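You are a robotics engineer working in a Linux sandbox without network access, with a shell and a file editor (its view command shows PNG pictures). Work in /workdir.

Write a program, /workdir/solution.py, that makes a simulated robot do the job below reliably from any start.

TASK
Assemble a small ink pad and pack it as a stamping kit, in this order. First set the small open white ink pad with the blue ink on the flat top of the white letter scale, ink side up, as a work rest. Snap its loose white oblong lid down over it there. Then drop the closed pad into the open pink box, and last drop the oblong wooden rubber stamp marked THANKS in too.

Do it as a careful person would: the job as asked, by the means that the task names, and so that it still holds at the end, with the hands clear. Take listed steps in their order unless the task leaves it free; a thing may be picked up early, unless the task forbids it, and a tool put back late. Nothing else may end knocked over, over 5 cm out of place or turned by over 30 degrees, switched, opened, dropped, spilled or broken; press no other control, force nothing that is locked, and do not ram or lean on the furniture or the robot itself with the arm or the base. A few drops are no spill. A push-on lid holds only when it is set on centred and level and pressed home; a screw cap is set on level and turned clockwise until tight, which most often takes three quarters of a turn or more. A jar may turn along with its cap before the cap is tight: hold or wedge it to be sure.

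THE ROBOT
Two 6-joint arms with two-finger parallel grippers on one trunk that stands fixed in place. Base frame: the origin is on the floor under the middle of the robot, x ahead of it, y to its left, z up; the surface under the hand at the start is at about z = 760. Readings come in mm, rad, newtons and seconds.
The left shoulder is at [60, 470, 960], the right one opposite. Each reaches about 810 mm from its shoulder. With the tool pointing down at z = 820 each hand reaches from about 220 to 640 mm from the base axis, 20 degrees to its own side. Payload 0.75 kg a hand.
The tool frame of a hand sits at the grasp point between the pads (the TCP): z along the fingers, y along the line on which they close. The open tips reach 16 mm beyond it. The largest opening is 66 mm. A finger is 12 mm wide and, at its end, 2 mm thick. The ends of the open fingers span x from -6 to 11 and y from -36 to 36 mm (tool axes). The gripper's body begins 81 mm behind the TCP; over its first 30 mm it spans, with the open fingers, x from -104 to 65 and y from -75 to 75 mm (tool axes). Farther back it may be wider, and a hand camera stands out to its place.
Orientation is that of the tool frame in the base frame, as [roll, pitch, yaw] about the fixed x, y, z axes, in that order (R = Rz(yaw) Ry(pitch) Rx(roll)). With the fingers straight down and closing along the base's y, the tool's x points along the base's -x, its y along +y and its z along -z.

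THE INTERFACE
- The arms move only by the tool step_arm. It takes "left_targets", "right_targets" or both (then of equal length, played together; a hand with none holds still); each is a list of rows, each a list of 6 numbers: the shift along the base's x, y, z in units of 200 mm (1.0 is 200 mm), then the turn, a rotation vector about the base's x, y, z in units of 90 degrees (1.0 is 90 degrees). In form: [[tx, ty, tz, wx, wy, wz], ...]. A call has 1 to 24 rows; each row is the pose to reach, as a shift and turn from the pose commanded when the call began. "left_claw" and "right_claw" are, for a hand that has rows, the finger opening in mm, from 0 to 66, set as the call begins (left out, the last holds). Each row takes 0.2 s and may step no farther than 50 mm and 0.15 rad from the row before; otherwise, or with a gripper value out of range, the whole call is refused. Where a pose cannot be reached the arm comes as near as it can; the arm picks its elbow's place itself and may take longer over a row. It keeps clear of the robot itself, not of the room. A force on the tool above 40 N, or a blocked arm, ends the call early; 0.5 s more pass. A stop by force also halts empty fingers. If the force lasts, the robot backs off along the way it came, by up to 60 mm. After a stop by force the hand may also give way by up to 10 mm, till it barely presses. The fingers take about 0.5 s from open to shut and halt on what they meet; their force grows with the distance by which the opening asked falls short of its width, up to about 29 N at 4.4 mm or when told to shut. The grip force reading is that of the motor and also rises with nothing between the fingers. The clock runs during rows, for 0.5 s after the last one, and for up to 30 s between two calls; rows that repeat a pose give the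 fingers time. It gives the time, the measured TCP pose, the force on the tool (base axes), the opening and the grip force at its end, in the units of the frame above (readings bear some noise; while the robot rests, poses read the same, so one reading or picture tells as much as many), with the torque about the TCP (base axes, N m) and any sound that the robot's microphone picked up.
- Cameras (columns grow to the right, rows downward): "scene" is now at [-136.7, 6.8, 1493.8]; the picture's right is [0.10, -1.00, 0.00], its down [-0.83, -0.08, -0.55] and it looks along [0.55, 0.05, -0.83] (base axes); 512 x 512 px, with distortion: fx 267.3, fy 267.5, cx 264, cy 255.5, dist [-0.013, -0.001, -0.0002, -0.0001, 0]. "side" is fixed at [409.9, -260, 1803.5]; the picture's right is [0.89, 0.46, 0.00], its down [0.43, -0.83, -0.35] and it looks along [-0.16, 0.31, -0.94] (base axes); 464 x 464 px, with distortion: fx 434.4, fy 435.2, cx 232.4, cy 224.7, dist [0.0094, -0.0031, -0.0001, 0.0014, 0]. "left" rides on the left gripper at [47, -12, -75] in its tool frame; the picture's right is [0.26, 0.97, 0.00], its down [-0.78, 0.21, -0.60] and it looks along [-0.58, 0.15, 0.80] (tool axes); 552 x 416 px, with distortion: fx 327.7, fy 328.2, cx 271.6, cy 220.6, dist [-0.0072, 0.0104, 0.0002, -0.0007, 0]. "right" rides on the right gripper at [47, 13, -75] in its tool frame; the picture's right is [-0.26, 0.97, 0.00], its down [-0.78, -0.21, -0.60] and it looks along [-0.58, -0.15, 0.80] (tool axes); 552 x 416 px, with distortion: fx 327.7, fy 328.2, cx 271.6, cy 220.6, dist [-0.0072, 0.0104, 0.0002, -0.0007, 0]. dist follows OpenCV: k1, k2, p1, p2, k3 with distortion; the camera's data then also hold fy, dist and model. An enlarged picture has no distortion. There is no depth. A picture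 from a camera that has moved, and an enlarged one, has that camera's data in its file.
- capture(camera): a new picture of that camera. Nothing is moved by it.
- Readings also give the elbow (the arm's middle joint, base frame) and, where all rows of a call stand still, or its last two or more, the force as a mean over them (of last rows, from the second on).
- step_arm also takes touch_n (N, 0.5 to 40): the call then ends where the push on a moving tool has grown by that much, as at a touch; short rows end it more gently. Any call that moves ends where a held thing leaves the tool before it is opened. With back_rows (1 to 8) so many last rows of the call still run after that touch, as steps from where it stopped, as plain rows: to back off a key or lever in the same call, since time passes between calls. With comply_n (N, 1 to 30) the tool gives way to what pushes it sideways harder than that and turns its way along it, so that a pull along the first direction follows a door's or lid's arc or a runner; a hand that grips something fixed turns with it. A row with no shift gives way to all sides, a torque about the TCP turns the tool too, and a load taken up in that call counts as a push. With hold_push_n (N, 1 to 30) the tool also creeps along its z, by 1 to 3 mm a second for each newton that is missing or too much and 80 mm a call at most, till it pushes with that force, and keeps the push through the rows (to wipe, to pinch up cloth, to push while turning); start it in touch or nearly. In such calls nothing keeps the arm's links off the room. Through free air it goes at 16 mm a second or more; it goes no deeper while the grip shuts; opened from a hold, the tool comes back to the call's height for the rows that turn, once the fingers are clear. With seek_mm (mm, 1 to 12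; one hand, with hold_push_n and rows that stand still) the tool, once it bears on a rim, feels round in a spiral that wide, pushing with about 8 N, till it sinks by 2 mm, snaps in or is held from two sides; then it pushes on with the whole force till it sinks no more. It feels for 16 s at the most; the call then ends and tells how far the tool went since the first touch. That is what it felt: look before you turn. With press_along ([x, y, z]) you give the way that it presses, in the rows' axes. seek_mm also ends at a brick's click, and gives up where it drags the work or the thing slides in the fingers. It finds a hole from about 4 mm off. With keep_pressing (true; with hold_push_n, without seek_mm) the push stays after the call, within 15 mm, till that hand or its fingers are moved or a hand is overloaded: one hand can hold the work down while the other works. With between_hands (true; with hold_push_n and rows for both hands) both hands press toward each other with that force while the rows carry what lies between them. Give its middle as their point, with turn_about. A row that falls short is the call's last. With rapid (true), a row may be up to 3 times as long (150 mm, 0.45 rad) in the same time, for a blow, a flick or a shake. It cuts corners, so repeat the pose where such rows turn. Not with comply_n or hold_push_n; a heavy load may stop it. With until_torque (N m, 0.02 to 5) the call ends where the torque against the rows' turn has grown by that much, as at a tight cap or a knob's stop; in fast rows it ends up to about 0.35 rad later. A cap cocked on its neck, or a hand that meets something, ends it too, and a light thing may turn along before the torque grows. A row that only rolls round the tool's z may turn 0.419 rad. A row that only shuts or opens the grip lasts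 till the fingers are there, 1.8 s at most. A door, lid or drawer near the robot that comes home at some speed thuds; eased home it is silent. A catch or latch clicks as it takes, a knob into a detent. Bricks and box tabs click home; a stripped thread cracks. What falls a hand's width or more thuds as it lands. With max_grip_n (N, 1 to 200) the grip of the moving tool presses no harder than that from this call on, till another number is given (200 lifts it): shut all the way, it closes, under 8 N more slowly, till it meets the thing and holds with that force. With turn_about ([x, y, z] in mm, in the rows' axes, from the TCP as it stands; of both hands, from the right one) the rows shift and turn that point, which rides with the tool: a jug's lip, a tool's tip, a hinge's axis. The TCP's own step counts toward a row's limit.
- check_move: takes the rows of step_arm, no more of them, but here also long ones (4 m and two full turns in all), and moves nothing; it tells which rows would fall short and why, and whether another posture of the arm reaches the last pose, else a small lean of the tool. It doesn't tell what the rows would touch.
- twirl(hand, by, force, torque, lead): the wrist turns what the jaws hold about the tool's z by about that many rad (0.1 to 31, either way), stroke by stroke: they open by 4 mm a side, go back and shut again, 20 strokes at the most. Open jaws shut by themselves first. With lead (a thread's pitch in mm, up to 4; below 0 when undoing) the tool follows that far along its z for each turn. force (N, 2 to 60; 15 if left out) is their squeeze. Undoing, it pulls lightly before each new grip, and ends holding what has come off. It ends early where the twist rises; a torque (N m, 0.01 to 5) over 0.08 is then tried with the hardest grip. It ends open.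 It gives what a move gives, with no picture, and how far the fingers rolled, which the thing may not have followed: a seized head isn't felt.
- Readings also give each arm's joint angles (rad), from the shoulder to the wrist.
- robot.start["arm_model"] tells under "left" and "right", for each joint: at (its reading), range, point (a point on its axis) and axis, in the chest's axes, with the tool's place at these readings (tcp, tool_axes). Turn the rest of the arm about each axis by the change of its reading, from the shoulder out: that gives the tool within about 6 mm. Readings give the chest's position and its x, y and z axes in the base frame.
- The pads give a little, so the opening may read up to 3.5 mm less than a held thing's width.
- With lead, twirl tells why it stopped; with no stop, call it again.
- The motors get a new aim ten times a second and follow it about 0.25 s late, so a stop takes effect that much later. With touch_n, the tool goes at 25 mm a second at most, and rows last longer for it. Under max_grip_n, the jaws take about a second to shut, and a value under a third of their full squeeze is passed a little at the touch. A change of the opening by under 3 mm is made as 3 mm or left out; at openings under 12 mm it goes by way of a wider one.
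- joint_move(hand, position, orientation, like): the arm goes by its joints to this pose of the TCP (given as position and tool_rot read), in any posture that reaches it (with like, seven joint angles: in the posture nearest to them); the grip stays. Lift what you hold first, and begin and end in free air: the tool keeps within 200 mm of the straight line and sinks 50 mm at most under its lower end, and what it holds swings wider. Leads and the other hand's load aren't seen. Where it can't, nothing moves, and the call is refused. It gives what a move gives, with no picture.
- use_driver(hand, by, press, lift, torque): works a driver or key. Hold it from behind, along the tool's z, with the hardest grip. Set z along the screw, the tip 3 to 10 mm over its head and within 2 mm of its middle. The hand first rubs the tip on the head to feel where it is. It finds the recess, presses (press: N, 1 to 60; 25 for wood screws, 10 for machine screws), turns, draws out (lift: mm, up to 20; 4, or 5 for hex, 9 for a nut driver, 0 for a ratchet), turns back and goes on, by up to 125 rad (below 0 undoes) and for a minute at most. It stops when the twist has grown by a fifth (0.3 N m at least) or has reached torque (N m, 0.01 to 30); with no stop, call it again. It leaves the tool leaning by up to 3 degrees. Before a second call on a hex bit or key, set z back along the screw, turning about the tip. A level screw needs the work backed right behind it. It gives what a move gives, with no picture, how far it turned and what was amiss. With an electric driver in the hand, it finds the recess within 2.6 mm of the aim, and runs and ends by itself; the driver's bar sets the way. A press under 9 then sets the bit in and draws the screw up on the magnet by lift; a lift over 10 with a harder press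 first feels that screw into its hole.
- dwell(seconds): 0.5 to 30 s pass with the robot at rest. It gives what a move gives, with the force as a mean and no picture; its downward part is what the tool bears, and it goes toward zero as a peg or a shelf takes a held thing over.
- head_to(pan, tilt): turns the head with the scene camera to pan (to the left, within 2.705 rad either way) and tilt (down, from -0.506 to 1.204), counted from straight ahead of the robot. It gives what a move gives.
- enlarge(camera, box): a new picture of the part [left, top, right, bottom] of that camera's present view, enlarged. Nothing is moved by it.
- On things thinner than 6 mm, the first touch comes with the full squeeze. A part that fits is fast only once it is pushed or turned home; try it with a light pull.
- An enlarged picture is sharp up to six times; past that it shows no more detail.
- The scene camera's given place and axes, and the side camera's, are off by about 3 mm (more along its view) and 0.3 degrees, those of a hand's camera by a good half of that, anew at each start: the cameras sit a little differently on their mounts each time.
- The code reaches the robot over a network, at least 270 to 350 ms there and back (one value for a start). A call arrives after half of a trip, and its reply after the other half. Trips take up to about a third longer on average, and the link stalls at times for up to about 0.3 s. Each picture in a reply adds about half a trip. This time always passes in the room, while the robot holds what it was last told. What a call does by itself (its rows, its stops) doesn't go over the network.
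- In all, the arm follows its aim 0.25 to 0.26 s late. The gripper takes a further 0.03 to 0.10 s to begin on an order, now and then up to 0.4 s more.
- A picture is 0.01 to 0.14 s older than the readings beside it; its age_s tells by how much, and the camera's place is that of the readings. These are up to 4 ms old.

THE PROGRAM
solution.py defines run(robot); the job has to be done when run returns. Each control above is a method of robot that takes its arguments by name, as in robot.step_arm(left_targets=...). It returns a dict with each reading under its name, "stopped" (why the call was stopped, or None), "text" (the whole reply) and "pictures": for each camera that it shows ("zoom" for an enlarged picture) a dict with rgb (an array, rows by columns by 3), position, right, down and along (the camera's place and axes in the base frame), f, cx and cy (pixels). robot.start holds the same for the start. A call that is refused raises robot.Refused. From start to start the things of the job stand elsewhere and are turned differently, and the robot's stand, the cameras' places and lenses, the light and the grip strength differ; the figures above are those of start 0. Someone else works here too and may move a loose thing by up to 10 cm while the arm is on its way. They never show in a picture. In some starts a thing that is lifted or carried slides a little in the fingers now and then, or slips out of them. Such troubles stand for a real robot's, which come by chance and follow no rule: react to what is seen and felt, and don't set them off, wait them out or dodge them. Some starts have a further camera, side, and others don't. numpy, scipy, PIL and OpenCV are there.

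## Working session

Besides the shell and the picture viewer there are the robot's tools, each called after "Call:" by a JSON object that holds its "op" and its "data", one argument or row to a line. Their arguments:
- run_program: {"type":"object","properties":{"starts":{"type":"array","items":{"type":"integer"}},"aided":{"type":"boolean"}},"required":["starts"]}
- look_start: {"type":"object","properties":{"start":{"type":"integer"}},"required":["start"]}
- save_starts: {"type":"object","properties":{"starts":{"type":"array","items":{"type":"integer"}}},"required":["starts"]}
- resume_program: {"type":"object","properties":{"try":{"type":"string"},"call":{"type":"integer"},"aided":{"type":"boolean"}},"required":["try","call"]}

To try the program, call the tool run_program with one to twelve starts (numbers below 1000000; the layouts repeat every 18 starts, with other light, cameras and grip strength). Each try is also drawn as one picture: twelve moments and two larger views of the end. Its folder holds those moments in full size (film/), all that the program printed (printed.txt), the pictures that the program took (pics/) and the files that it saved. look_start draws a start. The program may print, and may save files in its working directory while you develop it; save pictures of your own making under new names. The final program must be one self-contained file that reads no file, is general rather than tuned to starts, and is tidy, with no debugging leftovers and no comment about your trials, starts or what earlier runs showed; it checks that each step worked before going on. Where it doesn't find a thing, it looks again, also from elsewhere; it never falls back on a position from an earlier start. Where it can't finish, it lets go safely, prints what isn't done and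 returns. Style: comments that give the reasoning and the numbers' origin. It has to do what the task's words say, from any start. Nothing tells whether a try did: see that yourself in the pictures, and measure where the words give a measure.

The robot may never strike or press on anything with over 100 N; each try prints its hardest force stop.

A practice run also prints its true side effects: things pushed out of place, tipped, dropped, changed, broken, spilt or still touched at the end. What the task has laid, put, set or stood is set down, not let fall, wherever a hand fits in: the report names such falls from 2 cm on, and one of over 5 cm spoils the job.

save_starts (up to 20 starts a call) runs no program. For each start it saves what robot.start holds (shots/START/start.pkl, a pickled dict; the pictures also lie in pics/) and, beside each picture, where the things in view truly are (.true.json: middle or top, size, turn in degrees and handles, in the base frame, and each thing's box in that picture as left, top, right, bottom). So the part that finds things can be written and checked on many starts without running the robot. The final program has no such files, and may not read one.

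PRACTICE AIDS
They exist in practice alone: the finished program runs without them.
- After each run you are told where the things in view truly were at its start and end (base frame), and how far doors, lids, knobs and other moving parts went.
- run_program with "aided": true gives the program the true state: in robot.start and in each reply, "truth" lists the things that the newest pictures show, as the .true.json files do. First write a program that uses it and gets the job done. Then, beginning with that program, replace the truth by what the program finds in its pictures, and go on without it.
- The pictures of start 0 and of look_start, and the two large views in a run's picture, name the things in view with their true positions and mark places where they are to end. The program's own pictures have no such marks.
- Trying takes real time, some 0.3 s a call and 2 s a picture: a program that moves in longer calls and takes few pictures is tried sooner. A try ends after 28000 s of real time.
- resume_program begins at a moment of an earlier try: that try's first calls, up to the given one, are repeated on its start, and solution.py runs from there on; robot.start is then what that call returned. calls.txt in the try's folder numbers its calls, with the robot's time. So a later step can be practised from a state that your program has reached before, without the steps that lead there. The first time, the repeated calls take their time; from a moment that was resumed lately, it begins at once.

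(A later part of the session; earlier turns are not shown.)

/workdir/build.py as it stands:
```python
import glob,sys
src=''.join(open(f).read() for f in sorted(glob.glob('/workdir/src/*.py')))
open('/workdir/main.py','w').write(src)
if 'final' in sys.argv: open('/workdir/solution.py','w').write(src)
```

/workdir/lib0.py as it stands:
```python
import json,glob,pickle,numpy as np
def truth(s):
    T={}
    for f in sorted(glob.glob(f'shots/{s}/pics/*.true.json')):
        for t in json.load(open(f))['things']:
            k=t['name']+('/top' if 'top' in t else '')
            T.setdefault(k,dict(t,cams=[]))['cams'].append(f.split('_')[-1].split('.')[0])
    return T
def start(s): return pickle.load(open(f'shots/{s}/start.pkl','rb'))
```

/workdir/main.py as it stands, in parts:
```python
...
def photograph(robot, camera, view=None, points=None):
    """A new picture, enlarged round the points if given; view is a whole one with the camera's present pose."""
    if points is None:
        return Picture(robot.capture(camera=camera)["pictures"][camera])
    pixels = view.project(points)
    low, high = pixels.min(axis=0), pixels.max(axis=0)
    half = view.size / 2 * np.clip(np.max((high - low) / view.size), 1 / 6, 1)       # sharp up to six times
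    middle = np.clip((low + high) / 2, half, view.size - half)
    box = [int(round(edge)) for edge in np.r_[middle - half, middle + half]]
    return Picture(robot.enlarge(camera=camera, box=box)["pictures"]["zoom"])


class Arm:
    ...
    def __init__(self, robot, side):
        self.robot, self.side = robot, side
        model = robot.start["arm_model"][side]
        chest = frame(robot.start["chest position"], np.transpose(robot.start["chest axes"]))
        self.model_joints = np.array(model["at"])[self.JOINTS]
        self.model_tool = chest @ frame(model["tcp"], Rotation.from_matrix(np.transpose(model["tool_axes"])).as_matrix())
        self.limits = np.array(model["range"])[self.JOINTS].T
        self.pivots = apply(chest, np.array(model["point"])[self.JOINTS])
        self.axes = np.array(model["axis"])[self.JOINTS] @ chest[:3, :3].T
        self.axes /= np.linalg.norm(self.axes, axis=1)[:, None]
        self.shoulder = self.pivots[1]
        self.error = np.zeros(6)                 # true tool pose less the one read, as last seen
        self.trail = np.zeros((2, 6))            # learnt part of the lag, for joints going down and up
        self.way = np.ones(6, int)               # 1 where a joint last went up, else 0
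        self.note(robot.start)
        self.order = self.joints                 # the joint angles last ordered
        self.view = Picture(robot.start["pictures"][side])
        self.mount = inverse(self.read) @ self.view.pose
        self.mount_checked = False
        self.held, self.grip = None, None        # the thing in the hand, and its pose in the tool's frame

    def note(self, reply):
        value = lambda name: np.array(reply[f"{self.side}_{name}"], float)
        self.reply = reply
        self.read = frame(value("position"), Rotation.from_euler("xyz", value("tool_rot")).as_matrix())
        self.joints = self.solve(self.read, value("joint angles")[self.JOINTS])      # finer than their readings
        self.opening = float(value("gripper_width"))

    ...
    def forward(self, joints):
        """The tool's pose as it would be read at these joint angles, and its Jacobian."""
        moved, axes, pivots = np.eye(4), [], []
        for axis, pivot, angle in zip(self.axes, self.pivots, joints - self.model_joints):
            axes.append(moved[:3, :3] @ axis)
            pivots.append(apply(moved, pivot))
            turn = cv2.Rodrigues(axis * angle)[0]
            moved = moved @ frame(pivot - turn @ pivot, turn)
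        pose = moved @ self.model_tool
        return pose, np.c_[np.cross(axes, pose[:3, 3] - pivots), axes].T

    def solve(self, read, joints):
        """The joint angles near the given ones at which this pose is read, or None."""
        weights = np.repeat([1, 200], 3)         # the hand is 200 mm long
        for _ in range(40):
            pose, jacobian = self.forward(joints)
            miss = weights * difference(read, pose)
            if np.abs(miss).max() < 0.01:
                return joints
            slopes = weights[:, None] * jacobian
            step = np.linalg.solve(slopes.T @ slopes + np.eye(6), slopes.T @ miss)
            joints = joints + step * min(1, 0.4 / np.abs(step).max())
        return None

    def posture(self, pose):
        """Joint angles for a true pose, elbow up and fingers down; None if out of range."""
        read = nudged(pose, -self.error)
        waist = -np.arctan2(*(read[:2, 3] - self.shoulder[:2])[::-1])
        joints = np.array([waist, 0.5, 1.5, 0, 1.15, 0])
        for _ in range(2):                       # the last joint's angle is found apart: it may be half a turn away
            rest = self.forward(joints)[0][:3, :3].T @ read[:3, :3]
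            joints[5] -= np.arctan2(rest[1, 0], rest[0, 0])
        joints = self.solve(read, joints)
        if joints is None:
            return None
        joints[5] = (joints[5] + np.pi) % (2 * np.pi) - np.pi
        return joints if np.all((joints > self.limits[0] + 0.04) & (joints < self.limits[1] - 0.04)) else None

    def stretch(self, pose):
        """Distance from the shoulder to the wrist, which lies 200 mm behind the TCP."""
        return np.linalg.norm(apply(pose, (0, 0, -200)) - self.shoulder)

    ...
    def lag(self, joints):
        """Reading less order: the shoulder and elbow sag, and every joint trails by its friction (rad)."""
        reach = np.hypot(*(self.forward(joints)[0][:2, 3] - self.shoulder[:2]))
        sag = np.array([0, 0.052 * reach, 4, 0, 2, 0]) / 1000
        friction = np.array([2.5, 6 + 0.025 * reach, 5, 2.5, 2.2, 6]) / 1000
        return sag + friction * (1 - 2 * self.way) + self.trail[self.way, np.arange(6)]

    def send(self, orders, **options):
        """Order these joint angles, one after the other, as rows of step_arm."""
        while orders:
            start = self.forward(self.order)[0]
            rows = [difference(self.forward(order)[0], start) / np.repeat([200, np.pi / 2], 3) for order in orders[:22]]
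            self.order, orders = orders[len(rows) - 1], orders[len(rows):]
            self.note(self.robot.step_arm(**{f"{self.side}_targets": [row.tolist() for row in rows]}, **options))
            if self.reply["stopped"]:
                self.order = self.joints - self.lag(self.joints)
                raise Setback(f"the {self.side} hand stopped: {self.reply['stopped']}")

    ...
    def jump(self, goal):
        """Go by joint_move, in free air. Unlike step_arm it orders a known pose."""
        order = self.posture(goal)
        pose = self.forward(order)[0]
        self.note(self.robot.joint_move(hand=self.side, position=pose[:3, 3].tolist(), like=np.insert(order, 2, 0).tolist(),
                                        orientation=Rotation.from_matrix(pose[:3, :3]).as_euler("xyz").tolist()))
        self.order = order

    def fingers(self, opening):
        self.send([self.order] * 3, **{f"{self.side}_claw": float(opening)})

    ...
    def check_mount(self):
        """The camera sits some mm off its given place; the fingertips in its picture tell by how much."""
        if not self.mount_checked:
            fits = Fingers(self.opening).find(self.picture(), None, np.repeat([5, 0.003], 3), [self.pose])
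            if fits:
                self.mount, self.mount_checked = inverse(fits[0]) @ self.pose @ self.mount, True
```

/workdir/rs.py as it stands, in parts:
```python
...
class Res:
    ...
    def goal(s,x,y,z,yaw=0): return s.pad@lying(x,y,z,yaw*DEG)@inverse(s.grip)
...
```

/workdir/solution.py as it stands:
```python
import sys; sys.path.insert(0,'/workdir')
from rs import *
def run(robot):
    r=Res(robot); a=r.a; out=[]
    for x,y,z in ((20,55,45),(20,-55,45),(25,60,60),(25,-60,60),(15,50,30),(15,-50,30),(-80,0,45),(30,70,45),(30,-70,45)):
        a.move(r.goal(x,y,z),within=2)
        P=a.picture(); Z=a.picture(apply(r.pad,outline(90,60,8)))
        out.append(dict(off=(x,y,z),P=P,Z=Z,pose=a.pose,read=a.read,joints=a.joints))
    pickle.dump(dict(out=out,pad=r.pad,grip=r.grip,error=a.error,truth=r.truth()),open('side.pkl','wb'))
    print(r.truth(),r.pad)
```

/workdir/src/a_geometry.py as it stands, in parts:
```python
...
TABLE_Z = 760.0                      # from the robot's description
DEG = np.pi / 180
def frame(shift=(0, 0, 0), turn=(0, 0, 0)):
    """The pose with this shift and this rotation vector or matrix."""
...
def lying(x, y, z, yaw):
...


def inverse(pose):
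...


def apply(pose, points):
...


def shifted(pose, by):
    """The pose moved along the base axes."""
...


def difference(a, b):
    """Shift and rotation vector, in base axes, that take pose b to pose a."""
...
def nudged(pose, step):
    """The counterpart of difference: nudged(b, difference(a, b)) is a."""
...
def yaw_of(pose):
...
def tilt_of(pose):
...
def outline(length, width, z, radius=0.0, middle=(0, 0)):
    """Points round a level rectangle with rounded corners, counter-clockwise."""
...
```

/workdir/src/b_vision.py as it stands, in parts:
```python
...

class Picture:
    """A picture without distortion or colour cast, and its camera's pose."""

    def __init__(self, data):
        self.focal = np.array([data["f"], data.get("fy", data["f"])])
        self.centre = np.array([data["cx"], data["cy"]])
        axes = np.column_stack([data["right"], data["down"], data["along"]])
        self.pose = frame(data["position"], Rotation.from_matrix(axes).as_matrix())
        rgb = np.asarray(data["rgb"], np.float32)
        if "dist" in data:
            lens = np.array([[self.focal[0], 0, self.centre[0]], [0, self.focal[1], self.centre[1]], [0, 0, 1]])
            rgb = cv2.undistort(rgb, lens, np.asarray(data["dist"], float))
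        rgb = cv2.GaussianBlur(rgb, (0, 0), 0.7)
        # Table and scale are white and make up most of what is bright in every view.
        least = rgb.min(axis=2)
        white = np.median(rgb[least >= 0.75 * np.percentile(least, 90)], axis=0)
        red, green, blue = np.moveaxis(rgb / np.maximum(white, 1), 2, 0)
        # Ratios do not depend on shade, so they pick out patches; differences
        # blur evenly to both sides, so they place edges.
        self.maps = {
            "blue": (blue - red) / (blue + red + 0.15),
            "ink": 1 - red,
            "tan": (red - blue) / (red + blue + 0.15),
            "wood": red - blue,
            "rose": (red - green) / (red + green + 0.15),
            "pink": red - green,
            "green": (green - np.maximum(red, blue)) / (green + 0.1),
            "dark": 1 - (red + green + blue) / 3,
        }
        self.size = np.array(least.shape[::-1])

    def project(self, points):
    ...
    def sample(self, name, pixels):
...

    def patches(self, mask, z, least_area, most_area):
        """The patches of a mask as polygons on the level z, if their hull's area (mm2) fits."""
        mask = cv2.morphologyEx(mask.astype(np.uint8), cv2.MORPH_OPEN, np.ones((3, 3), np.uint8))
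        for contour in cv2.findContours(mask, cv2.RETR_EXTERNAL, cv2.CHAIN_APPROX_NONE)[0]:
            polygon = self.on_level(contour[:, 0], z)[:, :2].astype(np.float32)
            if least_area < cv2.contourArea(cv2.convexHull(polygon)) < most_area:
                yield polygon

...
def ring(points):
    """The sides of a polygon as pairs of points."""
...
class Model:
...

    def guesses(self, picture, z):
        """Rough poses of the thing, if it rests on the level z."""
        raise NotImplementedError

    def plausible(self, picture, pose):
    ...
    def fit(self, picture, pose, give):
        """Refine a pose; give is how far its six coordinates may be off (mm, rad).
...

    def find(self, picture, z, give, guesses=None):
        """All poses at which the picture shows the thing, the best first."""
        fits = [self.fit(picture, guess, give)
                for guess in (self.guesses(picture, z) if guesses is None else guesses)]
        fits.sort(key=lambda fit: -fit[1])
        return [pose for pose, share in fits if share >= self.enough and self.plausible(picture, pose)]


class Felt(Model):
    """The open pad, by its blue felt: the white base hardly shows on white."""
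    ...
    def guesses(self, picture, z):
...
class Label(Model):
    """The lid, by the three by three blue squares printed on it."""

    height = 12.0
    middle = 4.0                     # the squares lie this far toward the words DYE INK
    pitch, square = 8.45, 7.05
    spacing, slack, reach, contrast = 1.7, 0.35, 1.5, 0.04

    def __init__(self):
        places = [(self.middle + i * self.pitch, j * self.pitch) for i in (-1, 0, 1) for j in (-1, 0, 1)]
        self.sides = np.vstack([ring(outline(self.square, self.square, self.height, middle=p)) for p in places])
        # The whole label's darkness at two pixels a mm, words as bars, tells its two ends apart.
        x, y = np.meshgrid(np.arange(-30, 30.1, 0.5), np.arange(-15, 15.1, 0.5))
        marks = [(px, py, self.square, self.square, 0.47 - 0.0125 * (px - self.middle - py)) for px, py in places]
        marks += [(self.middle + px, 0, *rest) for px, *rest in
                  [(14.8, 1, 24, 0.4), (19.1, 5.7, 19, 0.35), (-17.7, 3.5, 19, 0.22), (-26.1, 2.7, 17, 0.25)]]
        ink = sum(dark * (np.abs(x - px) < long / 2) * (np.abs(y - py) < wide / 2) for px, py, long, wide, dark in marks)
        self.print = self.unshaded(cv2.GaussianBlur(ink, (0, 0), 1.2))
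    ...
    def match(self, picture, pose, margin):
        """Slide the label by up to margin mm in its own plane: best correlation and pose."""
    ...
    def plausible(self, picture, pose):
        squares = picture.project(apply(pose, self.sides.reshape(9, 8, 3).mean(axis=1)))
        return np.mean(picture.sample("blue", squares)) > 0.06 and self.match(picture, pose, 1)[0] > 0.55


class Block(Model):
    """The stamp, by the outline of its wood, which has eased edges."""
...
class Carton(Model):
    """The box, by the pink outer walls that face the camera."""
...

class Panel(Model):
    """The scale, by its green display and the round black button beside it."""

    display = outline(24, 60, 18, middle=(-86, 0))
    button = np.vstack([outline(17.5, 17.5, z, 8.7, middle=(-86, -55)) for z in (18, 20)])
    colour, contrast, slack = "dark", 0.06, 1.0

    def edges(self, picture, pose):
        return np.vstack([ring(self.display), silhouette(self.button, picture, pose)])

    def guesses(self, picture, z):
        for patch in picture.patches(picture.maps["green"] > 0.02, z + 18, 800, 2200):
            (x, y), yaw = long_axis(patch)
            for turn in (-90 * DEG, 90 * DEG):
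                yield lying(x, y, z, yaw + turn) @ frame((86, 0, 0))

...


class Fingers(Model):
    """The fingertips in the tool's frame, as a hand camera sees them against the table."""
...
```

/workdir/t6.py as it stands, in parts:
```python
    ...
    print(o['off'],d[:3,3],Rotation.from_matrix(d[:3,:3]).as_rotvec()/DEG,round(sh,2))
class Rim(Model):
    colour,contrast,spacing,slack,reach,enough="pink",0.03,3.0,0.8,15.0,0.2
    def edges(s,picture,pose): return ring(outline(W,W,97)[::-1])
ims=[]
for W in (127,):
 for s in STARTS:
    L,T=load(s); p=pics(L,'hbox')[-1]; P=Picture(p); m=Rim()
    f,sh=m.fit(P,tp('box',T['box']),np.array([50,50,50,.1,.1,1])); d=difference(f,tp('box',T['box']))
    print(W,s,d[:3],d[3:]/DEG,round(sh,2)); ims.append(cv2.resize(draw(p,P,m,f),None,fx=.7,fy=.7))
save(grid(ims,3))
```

```bash
cd /workdir && cp -r src src_v0 && python3 - <<'EOF'
import re
p='src/b_vision.py'; s=open(p).read()
s=s.replace('''    def guesses(self, picture, z):
        """Rough poses of the thing, if it rests on the level z."""
        raise NotImplementedError
''','''    def guesses(self, picture, z):
        """Rough poses of the thing, if it rests on the level z."""
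        return []
''')
s=s.replace('''    def find(self, picture, z, give, guesses=None):
        """All poses at which the picture shows the thing, the best first."""
        fits = [self.fit(picture, guess, give)
                for guess in (self.guesses(picture, z) if guesses is None else guesses)]
        fits.sort(key=lambda fit: -fit[1])
''','''    def find(self, picture, z, give, expected=()):
        """All poses at which the picture shows the thing, the best first."""
        fits = [self.fit(picture, guess, give) for guess in [*expected, *self.guesses(picture, z)]]
        fits.sort(key=lambda fit: -fit[1])
''')
s=s.replace('''    height = 12.0
    middle = 4.0 ''','''    middle = 4.0 ''')
s=s.replace('''    spacing, slack, reach, contrast = 1.7, 0.35, 1.5, 0.04

    def __init__(self):
''','''    spacing, slack, reach, contrast, enough = 1.7, 0.35, 1.5, 0.04, 0.6

    def __init__(self, height):
        self.height = height
''')
s=s.replace("self.match(picture, pose, 1)[0] > 0.55","self.match(picture, pose, 1)[0] > 0.65")
s=s.replace('''    colour, contrast, slack = "dark", 0.06, 1.0
''','''    colour, contrast, slack, enough = "dark", 0.06, 1.0, 0.8
''')
s=s.replace('''class Panel(Model):''','''class Rim(Model):
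    """The box from close above, by the pink line round its white lining; the hand hides much of it."""

    colour, contrast, spacing, slack, reach, enough = "pink", 0.03, 3.0, 0.8, 20.0, 0.2

    def edges(self, picture, pose):
        return ring(outline(127, 127, 97)[::-1])


class Panel(Model):''')
s=s.replace('''class Picture:
    """A picture''','''# How far a fit may stray from its guess along and about the base axes (mm, rad).
FLAT = np.array([50, 50, 0.01, 1e-4, 1e-4, 1])
LEVEL = np.array([50, 50, 1, 0.001, 0.001, 1])
FREE = np.array([50, 50, 50, 0.1, 0.1, 1])


class Picture:
    """A picture''')
open(p,'w').write(s)
EOF
cat > src/c_arm.py <<'EOF'


# ---------------------------------------------------------------------------
# Moving: the joints are soft and stick, and their readings are off. Each arm
# learns how far it trails its orders and, from its camera, where it truly is.
# ---------------------------------------------------------------------------

# The tool with its fingers down, in a frame between the very tips.
DOWN = frame(turn=(0, np.pi, 0)) @ frame((-3.5, 0, -16))


class Setback(Exception):
    """A step did not work; the robot clears its hands, looks again and retries."""


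def photograph(robot, camera, view=None, points=None):
    """A new picture, enlarged round the points if given; view is a whole one with the camera's present pose."""
    if points is None:
        return Picture(robot.capture(camera=camera)["pictures"][camera])
    pixels = view.project(points)
    low, high = pixels.min(axis=0), pixels.max(axis=0)
    half = view.size / 2 * np.clip(np.max((high - low) / view.size), 1 / 6, 1)       # sharp up to six times
    middle = np.clip((low + high) / 2, half, view.size - half)
    box = [int(round(edge)) for edge in np.r_[middle - half, middle + half]]
    return Picture(robot.enlarge(camera=camera, box=box)["pictures"]["zoom"])


class Arm:
    JOINTS = [0, 1, 3, 4, 5, 6]      # the third of the seven readings is a dummy
    ROW_MM, ROW_RAD = 25.0, 0.08     # half a row's limit: leaves room for taking up the friction
    STIFFNESS = np.array([43, 265, 227, 10, 37, 10.4])       # N m per rad, from torque readings against lag

    def __init__(self, robot, side):
        self.robot, self.side = robot, side
        self.sign = 1 if side == "left" else -1
        model = robot.start["arm_model"][side]
        chest = frame(robot.start["chest position"], np.transpose(robot.start["chest axes"]))
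        self.model_joints = np.array(model["at"])[self.JOINTS]
        self.model_tool = chest @ frame(model["tcp"], Rotation.from_matrix(np.transpose(model["tool_axes"])).as_matrix())
        self.limits = np.array(model["range"])[self.JOINTS].T
        self.pivots = apply(chest, np.array(model["point"])[self.JOINTS])
        self.axes = np.array(model["axis"])[self.JOINTS] @ chest[:3, :3].T
        self.axes /= np.linalg.norm(self.axes, axis=1)[:, None]
        self.shoulder = self.pivots[1]
        self.error = np.zeros((2, 3))            # true tool pose less the one read, in axes that turn with the waist
        self.trail = np.zeros((2, 6))            # learnt part of the lag, for joints going down and up
        self.way = np.ones(6, int)               # 1 where a joint last went up, else 0
        self.note(robot.start)
        self.order = self.joints                 # the joint angles last ordered
        self.view = Picture(robot.start["pictures"][side])
        self.mount = inverse(self.read) @ self.view.pose
        self.mount_checked = False
        self.held, self.grip = None, None        # the thing in the hand, and its pose in the tool's frame

    def note(self, reply):
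        def value(name):
            return np.array(reply[f"{self.side}_{name}"], float)

        self.reply = reply
        self.read = frame(value("position"), Rotation.from_euler("xyz", value("tool_rot")).as_matrix())
        self.joints = self.solve(self.read, value("joint angles")[self.JOINTS])      # finer than their readings
        self.opening = float(value("gripper_width"))

    def bearing(self, pose):
        """The direction from the shoulder to a pose."""
        return np.arctan2(*(pose[:2, 3] - self.shoulder[:2])[::-1])

    def error_at(self, pose):
        return apply(lying(0, 0, 0, self.bearing(pose)), self.error).ravel()

    @property
    def pose(self):
        return nudged(self.read, self.error_at(self.read))

    def calibrate(self, pose):
        """Take this as the tool's true pose, unless it is farther off than arm and head camera ever are."""
        error = apply(lying(0, 0, 0, -self.bearing(self.read)), difference(pose, self.read).reshape(2, 3))
        likely = np.all(np.abs(error) < [(20, 20, 13), (8 * DEG, 8 * DEG, 9 * DEG)])
        if likely:
            self.error = error
        return likely

    def forward(self, joints):
        """The tool's pose as it would be read at these joint angles, and its Jacobian."""
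        moved, axes, pivots = np.eye(4), [], []
        for axis, pivot, angle in zip(self.axes, self.pivots, joints - self.model_joints):
            axes.append(moved[:3, :3] @ axis)
            pivots.append(apply(moved, pivot))
            turn = cv2.Rodrigues(axis * angle)[0]
            moved = moved @ frame(pivot - turn @ pivot, turn)
        pose = moved @ self.model_tool
        return pose, np.c_[np.cross(axes, pose[:3, 3] - pivots), axes].T

    def solve(self, read, joints):
        """The joint angles near the given ones at which this pose is read, or None."""
        weights = np.repeat([1, 200], 3)         # the hand is 200 mm long
        for _ in range(40):
            pose, jacobian = self.forward(joints)
            miss = weights * difference(read, pose)
            if np.abs(miss).max() < 0.01:
                return joints
            slopes = weights[:, None] * jacobian
            step = np.linalg.solve(slopes.T @ slopes + np.eye(6), slopes.T @ miss)
            joints = joints + step * min(1, 0.4 / np.abs(step).max())
        return None

    def posture(self, pose):
        """Joint angles for a true pose, elbow up and fingers down; None if out of range."""
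        read = nudged(pose, -self.error_at(pose))
        joints = np.array([-self.bearing(read), 0.5, 1.5, 0, 1.15, 0])
        for _ in range(2):                       # the last joint's angle is found apart: it may be half a turn away
            rest = self.forward(joints)[0][:3, :3].T @ read[:3, :3]
            joints[5] -= np.arctan2(rest[1, 0], rest[0, 0])
        joints = self.solve(read, joints)
        if joints is None:
            return None
        joints[5] = (joints[5] + np.pi) % (2 * np.pi) - np.pi
        return joints if np.all((joints > self.limits[0] + 0.04) & (joints < self.limits[1] - 0.04)) else None

    def stretch(self, pose):
        """Distance from the shoulder to the wrist, which lies 200 mm behind the TCP."""
        return np.linalg.norm(apply(pose, (0, 0, -200)) - self.shoulder)

    def path(self, *poses):
        """Joint angles along straight lines; the tool turns as the joints would, so none passes its limit."""
        path = [self.joints]
        for pose in poses:
            start, end = path[-1], self.posture(pose)
            if end is None:
                raise Setback(f"the {self.side} hand cannot reach {pose[:3, 3].round()}")
            here, there = (self.forward(joints)[0][:3, 3] for joints in (start, end))
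            count = int(max(np.linalg.norm(there - here) / self.ROW_MM, np.abs(end - start).sum() / 1.3 / self.ROW_RAD)) + 1
            for part in np.arange(1, count + 1) / count:
                between = start + part * (end - start)
                exact = self.solve(frame(here + part * (there - here), self.forward(between)[0][:3, :3]), between)
                path.append(between if exact is None else exact)
        return path

    def lag(self, joints):
        """Reading less order: the shoulder and elbow sag, and every joint trails by its friction (rad)."""
        reach = np.hypot(*(self.forward(joints)[0][:2, 3] - self.shoulder[:2]))
        sag = np.array([0, 0.052 * reach, 4, 0, 2, 0]) / 1000
        friction = np.array([2.5, 6 + 0.025 * reach, 5, 2.5, 2.2, 6]) / 1000
        return sag + friction * (1 - 2 * self.way) + self.trail[self.way, np.arange(6)]

    def send(self, orders, **options):
        """Order these joint angles, one after the other, as rows of step_arm."""
        while orders:
            start = self.forward(self.order)[0]
            rows = [difference(self.forward(order)[0], start) / np.repeat([200, np.pi / 2], 3) for order in orders[:24]]
            self.note(self.robot.step_arm(**{f"{self.side}_targets": [row.tolist() for row in rows]}, **options))
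            self.order, orders = orders[len(rows) - 1], orders[len(rows):]
            if self.reply["stopped"]:
                self.order = self.joints - self.lag(self.joints)
                raise Setback(f"the {self.side} hand stopped: {self.reply['stopped']}")

    def follow(self, path):
        """Order each joint ahead of the path by as much as it will lag."""
        orders = []
        for last, joints in zip(path, path[1:]):
            self.way = np.where(np.abs(joints - last) > 0.001, joints > last, self.way).astype(int)
            orders.append(joints - self.lag(joints))
        self.send(orders + orders[-1:])

    def move(self, goal, within=3.0, via=()):
        """Go to a true pose in free air, then correct until the tool is within so many mm of it."""
        for _ in range(4):
            path, via = self.path(*via, goal), ()
            self.follow(path)
            self.trail[self.way, np.arange(6)] += np.clip(0.8 * (self.joints - path[-1]), -0.01, 0.01)
            self.trail = np.clip(self.trail, -0.02, 0.02)
            if np.linalg.norm(difference(goal, self.pose)[:3]) < within:
                return

    def lower(self, goal, heights):
        """Come down through these heights over a pose until something holds the tool up; returns its height."""
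        for height in heights:
            self.follow(self.path(shifted(goal, (0, 0, height))))
            reached = self.pose[2, 3] - goal[2, 3]
            if reached > height + 3:
                break
        return reached

    def press(self, newtons):
        """Push down so much harder. Ordering each joint as far as it gives keeps the tool from tilting."""
        torques = self.forward(self.joints)[1][:3].T @ (0, 0, -newtons / 1000)
        self.send([self.order + torques / self.STIFFNESS] * 3)

    def jump(self, goal):
        """Go by joint_move, in free air. Unlike step_arm it orders a known pose."""
        order = self.posture(goal)
        pose = self.forward(order)[0]
        self.note(self.robot.joint_move(hand=self.side, position=pose[:3, 3].tolist(), like=np.insert(order, 2, 0).tolist(),
                                        orientation=Rotation.from_matrix(pose[:3, :3]).as_euler("xyz").tolist()))
        self.order = order

    def fingers(self, opening):
        self.send([self.order] * 3, **{f"{self.side}_claw": float(opening)})

    def holding(self):
        """Whether the opening fits the thing in the hand; it may read 3.5 mm under its width."""
        return self.held is not None and -4.5 < self.opening - self.held.size[1] < 2.5

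    def picture(self, points=None):
        self.view.pose = self.pose @ self.mount
        picture = photograph(self.robot, self.side, self.view, points)
        picture.pose = self.view.pose
        return picture

    def check_mount(self):
        """The camera sits some mm off its given place; the fingertips in its picture tell by how much."""
        if not self.mount_checked:
            fits = Fingers(self.opening).find(self.picture(), None, np.repeat([5, 0.003], 3), [self.pose])
            if fits:
                self.mount, self.mount_checked = inverse(fits[0]) @ self.pose @ self.mount, True
EOF
cat > src/d_bench.py <<'EOF'


# ---------------------------------------------------------------------------
# Planning: the table and the things on it form one relief. A hand whose
# points all lie above it can also come and go straight from above.
# ---------------------------------------------------------------------------

OPEN = 60.0                          # 10 mm to spare on either side of the pad
SEATED = 5.6                         # the snapped lid's rim above the pad's underside
FLOOR, WALL = 4.0, 3.5               # of the box
REACH = 562.0                        # stretched farther, friction alone reads near the 40 N stop


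def plate(xs, ys, z):
    """Points all over a rectangle, too close for the box's wall and its margins to pass between them."""
    xs, ys = (np.linspace(a, b, int(abs(b - a) / 12) + 2) for a, b in (xs, ys))
    return np.array(list(itertools.product(xs, ys, [z])))


def hand(opening):
    """The gripper in the tool's frame, as measured in pictures: rail, camera and bracket with 4 mm to spare, then fingers."""
    parts = [plate((-38, 30), (-76, 76), -70), plate((42, 64), (-26, 26), -65), plate((-108, -62), (-21, 21), -88)]
    for z in np.arange(16, -70, -10):
        back, front, thick = (np.interp(z, (-50, -35, 0, 16), sizes)
                              for sizes in ((-28, -21, -7, -1.6), (27, 22, 12, 8.5), (29, 29, 10, 2)))
        parts += [plate((back, front), (side * opening / 2, side * (opening / 2 + thick)), z) for side in (1, -1)]
    return np.vstack(parts)


def leaning(roll, pitch, yaw):
    """A turn by these degrees: first about z, then y, then x."""
    return frame(turn=(roll * DEG, 0, 0)) @ frame(turn=(0, pitch * DEG, 0)) @ frame(turn=(0, 0, yaw * DEG))


class Thing:
    def __init__(self, name, model, size, turns, tips=None):
        self.name, self.model, self.size = name, model, np.array(size, float)
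        self.turns = turns           # in how many turns about z it looks the same
        self.tips = tips             # how high above its underside the fingertips take it
        self.underside = plate(*np.outer(self.size[:2], (-0.5, 0.5)), 0)
        self.pose = None             # where it was last seen or let go
        self.surveyed = False        # whether that pose comes fresh from the head camera

    def covers(self, points, margin=0.0):
        return np.all(np.abs(apply(inverse(self.pose), points)[..., :2]) < self.size[:2] / 2 + margin, axis=-1)

    def like(self, pose, other):
        """Of the poses that look the same as this one, the one turned most like the other."""
        poses = [pose @ leaning(0, 0, 360 * k / self.turns) for k in range(self.turns)]
        return pose if other is None else max(poses, key=lambda pose: pose[:3, 0] @ other[:3, 0])

    def around(self, pose, margin):
        return apply(pose, np.vstack([outline(*self.size[:2] + 2 * margin, z) for z in (0, self.size[2])]))


class Bench:
    """The things of the job, and the tool poses that handle them. A plan is None where there is none."""

    def __init__(self):
        # Sizes measured in pictures. Deep grips leave room for a slide in the fingers.
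        self.pad = Thing("ink pad", Felt(), (67, 39, 13), 2, tips=1)
        self.lid = Thing("lid", Label(12), (68, 39, 12), 1, tips=2)
        self.closed = Thing("closed pad", Label(12 + SEATED), (68, 39, 12 + SEATED), 1, tips=3)
        self.stamp = Thing("stamp", Block(), (62, 34, 25), 2, tips=9)
        self.box = Thing("box", Carton(), (131, 131, 97), 4)
        self.scale = Thing("scale", Panel(), (220, 170, 18), 1)
        self.things = [self.pad, self.lid, self.closed, self.stamp, self.box, self.scale]

    def pan(self):
        """The middle of the scale's 146 x 140 mm pan, which lies behind the display."""
        return self.scale.pose @ frame((18, 0, self.scale.size[2]))

    def on_scale(self, thing):
        return (thing.pose is not None and tilt_of(thing.pose) < 8 * DEG
                and np.all(np.abs(apply(inverse(self.pan()) @ thing.pose, thing.underside)[:, :2]) < 68))

    def in_box(self, thing):
        return thing.pose is not None and self.box.covers(thing.pose[:3, 3], -10)

    def resting(self, thing, pose):
        """The pose set level on the table, the scale or the box's floor."""
        z = TABLE_Z
        for base, height in ((self.scale, self.scale.size[2]), (self.box, FLOOR)):
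            if thing.tips is not None and base.pose is not None and base.covers(pose[:3, 3]):
                z = TABLE_Z + height
        return lying(*pose[:2, 3], z, yaw_of(pose))

    def relief(self, points, margin, without):
        """The height of whatever stands under or within the margin of each point."""
        level = np.full(len(points), TABLE_Z)
        for thing in self.things:
            if thing.pose is not None and thing not in without:
                top = thing.pose[2, 3] + thing.size[2]
                if thing is self.box:
                    top = np.where(thing.covers(points, -WALL - margin), TABLE_Z + FLOOR, top)
                level = np.where(thing.covers(points, margin), np.maximum(level, top), level)
        return level

    def headroom(self, pose, body, margin, without):
        points = apply(pose, body)
        return np.min(points[:, 2] - self.relief(points, margin, without))

    @staticmethod
    def body(arm, opening):
        """The hand and what it holds, in the tool's frame."""
        return np.vstack([hand(opening)] + ([apply(arm.grip, arm.held.underside)] if arm.held else []))

    def rate(self, arm, pose, body, without, most_lift, margin=5.0):
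        """Raise a tool pose until it is clear. Returns its cost, which counts like mm of lift, and the pose."""
        if arm.stretch(pose) > REACH + 10:
            return np.inf, pose
        lift = max(0.0, -self.headroom(pose, body, margin, without))
        pose = shifted(pose, (0, 0, lift))
        stretch = arm.stretch(pose)
        if lift > most_lift or stretch > REACH:
            return np.inf, pose
        twist = abs((yaw_of(pose) - arm.bearing(pose)) % (2 * np.pi) - np.pi)      # of the last joint
        return lift + max(0.0, stretch - 520) / 4 + twist ** 2, pose

    @staticmethod
    def cheapest(arm, offers):
        """Of (cost, pose) pairs, the cheapest pose that the arm reaches, also from above."""
        for cost, pose in sorted(offers, key=lambda offer: offer[0]):
            if cost < np.inf and all(arm.posture(shifted(pose, (0, 0, up))) is not None for up in (0, 100)):
                return pose
        return None

    def grips(self, arm, thing, pose, rolls=(0, -4, 4, -8, 8), alongs=(0, -8, 8, -16, 16)):
        """Ways to take a thing across its width. Leaning along its length adds reach and does not spoil the grip."""
        body = hand(OPEN)
        for flip, pitch, roll, along in itertools.product((0, 180), range(-40, 41, 8), rolls, alongs):
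            tool = pose @ frame((along, 0, thing.tips)) @ leaning(roll, pitch, flip) @ DOWN
            cost, tool = self.rate(arm, tool, body, [thing], 5)
            yield cost + abs(pitch) / 2 + 2 * abs(roll) + abs(along), tool

    def plan_grip(self, arm, thing):
        return self.cheapest(arm, self.grips(arm, thing, thing.pose))

    def plan_set(self, arm, pose, without=()):
        """Bring the held thing to this pose, either way round."""
        body, without = self.body(arm, OPEN), [arm.held, *without]
        tools = [pose @ leaning(0, 0, flip) @ inverse(arm.grip) for flip in (0, 180)]
        return self.cheapest(arm, [self.rate(arm, tool, body, without, 6) for tool in tools])

    def plan_rest(self, arm):
        """The pad goes to the middle of the pan, in line with the arm, which then leans in its own plane."""
        return self.plan_set(arm, lying(*self.pan()[:3, 3], arm.bearing(self.pan())))

    def plan_seat(self, arm):
        return self.plan_set(arm, self.pad.pose @ frame((0, 0, SEATED)), [self.pad])

    def plan_release(self, arm):
        """Low in the box and, so that both things lie on its floor, to one side.

        The hand is nearly as wide as the box; only by leaning do its tips get off the middle.
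        """
        thing, offers = arm.held, []
        body = self.body(arm, thing.size[1] + 6)
        for wall, aside, along in itertools.product(range(0, 360, 90), (0, 12, 17, 21, 25), (0, -14, 14)):
            place = self.box.pose @ leaning(0, 0, wall) @ frame((along, aside, FLOOR))
            if thing is not self.closed and self.in_box(self.closed):
                crowded = self.closed.covers(apply(place, thing.underside), 2).any()
            else:
                crowded = aside < 21
            for roll, pitch, flip in itertools.product((0, 6, 11, 15, 19), (0, -10, 10, -20, 20), (0, 180)):
                cost, tool = self.rate(arm, place @ leaning(roll, pitch, flip) @ inverse(arm.grip), body, [thing], 38)
                offers.append((cost + 50 * crowded + (roll + abs(pitch) + abs(along)) / 3, tool))
        return self.cheapest(arm, offers)

    def plan_handover(self, giver, taker, view):
        """A bare, flat place between the arms, from which the taker gets the held thing most upright."""
        thing, offers = giver.held, []
        body, patch = self.body(giver, OPEN), plate((-44, 44), (-30, 30), 0)
        for x, y, yaw in itertools.product(range(240, 521, 20), range(-140, 141, 20), range(0, 180, 20)):
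            place = self.resting(thing, lying(x, y, 0, yaw * DEG))
            points = apply(place, patch)
            if np.all(self.relief(points, 0, [thing]) == place[2, 3]) and view.bare(points):
                for flip in (0, 180):
                    cost, tool = self.rate(giver, place @ leaning(0, 0, flip) @ inverse(giver.grip), body, [thing], 4, 12)
                    if cost < np.inf:
                        offers.append((cost + min(cost for cost, _ in self.grips(taker, thing, place, [0], [0])), tool))
        return self.cheapest(giver, offers)
EOF
python3 - <<'EOF'
p='/workdir/src/b_vision.py'; s=open(p).read()
s=s.replace('''    def patches(self, mask''','''    def bare(self, points):
        """Whether all these points show as plain white, in light or in shade."""
        pixels = self.project(points)
        return all(np.abs(self.sample(name, pixels)).max() < most for name, most in (("dark", 0.4), ("tan", 0.06), ("rose", 0.06)))

    def patches(self, mask''')
open(p,'w').write(s)
EOF
sed -i '/least_squares/d' src/a_geometry.py
python3 build.py
cat > t7.py <<'EOF'
import sys,time; from main import *
import lib0
np.set_printoptions(linewidth=200,suppress=True,precision=0)
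def setup(s):
    class R: start=lib0.start(s)
    T=lib0.truth(s); b=Bench(); L,Rr=Arm(R,'left'),Arm(R,'right')
    for t,n,o in((b.pad,'blue dye ink pad',90),(b.lid,'blue dye pad lid',90),(b.stamp,'wooden stamp',0),(b.box,'gift box',0),(b.scale,'letter scale',90)):
        t.pose=lying(*T[n]['centre'][:2],760,(T[n]['yaw']+o)*DEG)
    return R,b,L,Rr
def desc(a,tool,ref):
    if tool is None: return 'NONE'
    r=inverse(ref)@tool@inverse(DOWN); z=r[:3,2]
    return f"{a.side[0]} {r[:3,3]} p{np.degrees(np.arcsin(z[0])):.0f} r{np.degrees(np.arcsin(z[1])):.0f} s{a.stretch(tool):.0f} j6 {a.posture(tool)[5]:.1f}"
def take(b,a,t):
    g=b.plan_grip(a,t); d=desc(a,g,t.pose)
    if g is not None: a.held,a.grip=t,inverse(g)@t.pose
    return d
if __name__=='__main__':
  for s in (map(int,sys.argv[1:]) if sys.argv[1:] else range(18)):
    t0=time.time(); R,b,L,Rr=setup(s); out=[]
    take(b,L,b.pad); g=b.plan_rest(L); b.pad.pose=g@L.grip; L.held=None
    out.append('lid '+take(b,L,b.lid))
    if L.held: g=b.plan_seat(L); assert g is not None
    b.closed.pose=b.pad.pose; b.pad.pose=b.lid.pose=None; L.held=None
    take(b,L,b.closed); a=L; g=b.plan_release(L)
    if g is None:
        class V:
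            @staticmethod
            def bare(p): return p[:,0].min()>b.scale.pose[0,3]-150 and p[:,0].max()<b.scale.pose[0,3]+135 and not np.any(b.scale.covers(p)&(p[:,0]<b.scale.pose[0,3]-72))
        g=b.plan_handover(L,Rr,V)
        if g is None: print(s,out,'NO HANDOVER'); continue
        b.closed.pose=b.resting(b.closed,g@L.grip); L.held=None; out.append(f"relay {b.closed.pose[:3,3]} s{L.stretch(g):.0f} "+take(b,Rr,b.closed)[-22:-7]); a=Rr; g=b.plan_release(Rr)
    out.append('pad '+desc(a,g,b.box.pose))
    if g is not None: b.closed.pose=b.resting(b.closed,g@a.grip)
    a.held=None; take(b,Rr,b.stamp); g=b.plan_release(Rr); out.append('stamp '+desc(Rr,g,b.box.pose))
    print(s,' | '.join(out),f"{time.time()-t0:.0f}s")
EOF
export OMP_NUM_THREADS=1; python3 t7.py
```

```text
0 lid l [ 0. -0.  3.] p-8 r4 s558 j6 0.9 | relay [280.   0. 760.] s523 .] p0 r-0 s521  | pad r [ 0. 20. 31.] p-0 r-15 s502 j6 0.3 | stamp r [ -0. -19.  31.] p0 r15 s495 j6 -0.1 3s
1 lid l [-0.  0.  2.] p-16 r0 s551 j6 1.0 | relay [260.   0. 760.] s514 .] p0 r-0 s514  | pad r [-20.  -0.  31.] p15 r-0 s477 j6 -0.5 | stamp r [23. -0. 31.] p-15 r0 s524 j6 -0.9 4s
2 lid l [-0.  0.  2.] p-16 r0 s551 j6 1.0 | relay [260.   0. 760.] s515 3.] p0 r0 s514  | pad r [20.  0. 31.] p-15 r0 s480 j6 0.5 | stamp r [-23.   0.  31.] p15 r-0 s526 j6 0.9 3s
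3 lid l [0. 0. 6.] p-32 r0 s547 j6 1.2 | relay [320.  20. 760.] s522 .] p-8 r-0 s528 | pad r [  1. -20.  32.] p2 r15 s508 j6 -0.5 | stamp r [ 0. 23. 31.] p0 r-15 s548 j6 -0.8 3s
4 lid l [0. 0. 6.] p-32 r0 s560 j6 1.3 | relay [260. -20. 760.] s533 .] p0 r-0 s496  | pad r [ 0. 20. 31.] p-0 r-15 s469 j6 -0.9 | stamp r [ -0. -19.  31.] p0 r15 s423 j6 -0.4 4s
5 lid l [ 8. -0.  6.] p-8 r8 s553 j6 0.8 | pad l [-20.  -1.  44.] p14 r-20 s534 j6 -0.7 | stamp r [23. -0. 31.] p-15 r0 s523 j6 -0.7 2s
6 lid l [-0.  0.  2.] p-16 r0 s551 j6 1.0 | pad l [  1. -20.  44.] p20 r14 s553 j6 -0.6 | stamp r [ 0. 23. 31.] p0 r-15 s479 j6 -0.7 2s
7 lid l [0. 0. 2.] p-8 r0 s533 j6 0.9 | pad l [20.  0. 37.] p-19 r0 s555 j6 -1.3 | stamp r [-19.   0.  31.] p15 r-0 s531 j6 -0.0 1s
8 lid l [-0.  0.  2.] p-16 r0 s550 j6 1.0 | pad l [20.  0. 31.] p-15 r0 s559 j6 0.9 | stamp r [-19.   0.  31.] p15 r-0 s461 j6 0.9 1s
9 lid l [ 0. -0.  3.] p-8 r4 s558 j6 0.9 | pad l [-20.  -1.  44.] p14 r-20 s536 j6 -0.7 | stamp r [23.  0. 31.] p-15 r0 s502 j6 -0.6 2s
10 lid l [-0.  0.  2.] p-16 r0 s551 j6 1.0 | pad l [-1. 20. 39.] p-10 r-15 s557 j6 -0.6 | stamp r [  0. -23.  31.] p0 r15 s480 j6 -0.5 2s
11 lid l [ 8. -0.  6.] p-8 r8 s553 j6 0.8 | relay [260.  20. 760.] s496 3.] p0 r0 s533  | pad r [ 0. 20. 31.] p-0 r-15 s495 j6 0.2 | stamp r [  0. -23.  31.] p0 r15 s520 j6 0.5 3s
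12 lid l [-8.  0.  6.] p-32 r0 s556 j6 1.4 | relay [260. -20. 760.] s533 3.] p0 r0 s496  | pad r [-0. 20. 31.] p0 r-15 s477 j6 0.5 | stamp r [  0. -19.  31.] p0 r15 s458 j6 -0.0 4s
13 lid l [-0.  0.  2.] p-16 r0 s551 j6 1.0 | pad l [-20.  -1.  39.] p15 r-10 s548 j6 -0.8 | stamp r [23.  0. 31.] p-15 r0 s496 j6 -0.4 2s
14 lid l [16.  0.  6.] p-32 r0 s557 j6 1.2 | pad l [20.  0. 31.] p-15 r0 s545 j6 -0.6 | stamp r [-23.  -0.  31.] p15 r-0 s551 j6 -0.4 1s
15 lid l [0. 0. 6.] p-32 r0 s547 j6 1.2 | relay [320.  20. 760.] s523 3.] p0 r0 s558  | pad r [20.  0. 31.] p-15 r0 s488 j6 0.8 | stamp r [-19.  -0.  31.] p15 r-0 s445 j6 0.3 3s
16 lid l [-0.  0.  2.] p-16 r0 s551 j6 1.0 | pad l [  0. -20.  31.] p0 r15 s562 j6 1.5 | stamp r [-0. 19. 31.] p0 r-15 s457 j6 0.4 2s
17 lid l [-0.  0.  2.] p-16 r0 s551 j6 1.0 | pad l [15. -0. 39.] p20 r0 s560 j6 -0.4 | stamp r [ 0.  0. 31.] p-0 r0 s418 j6 -0.6 2s
```

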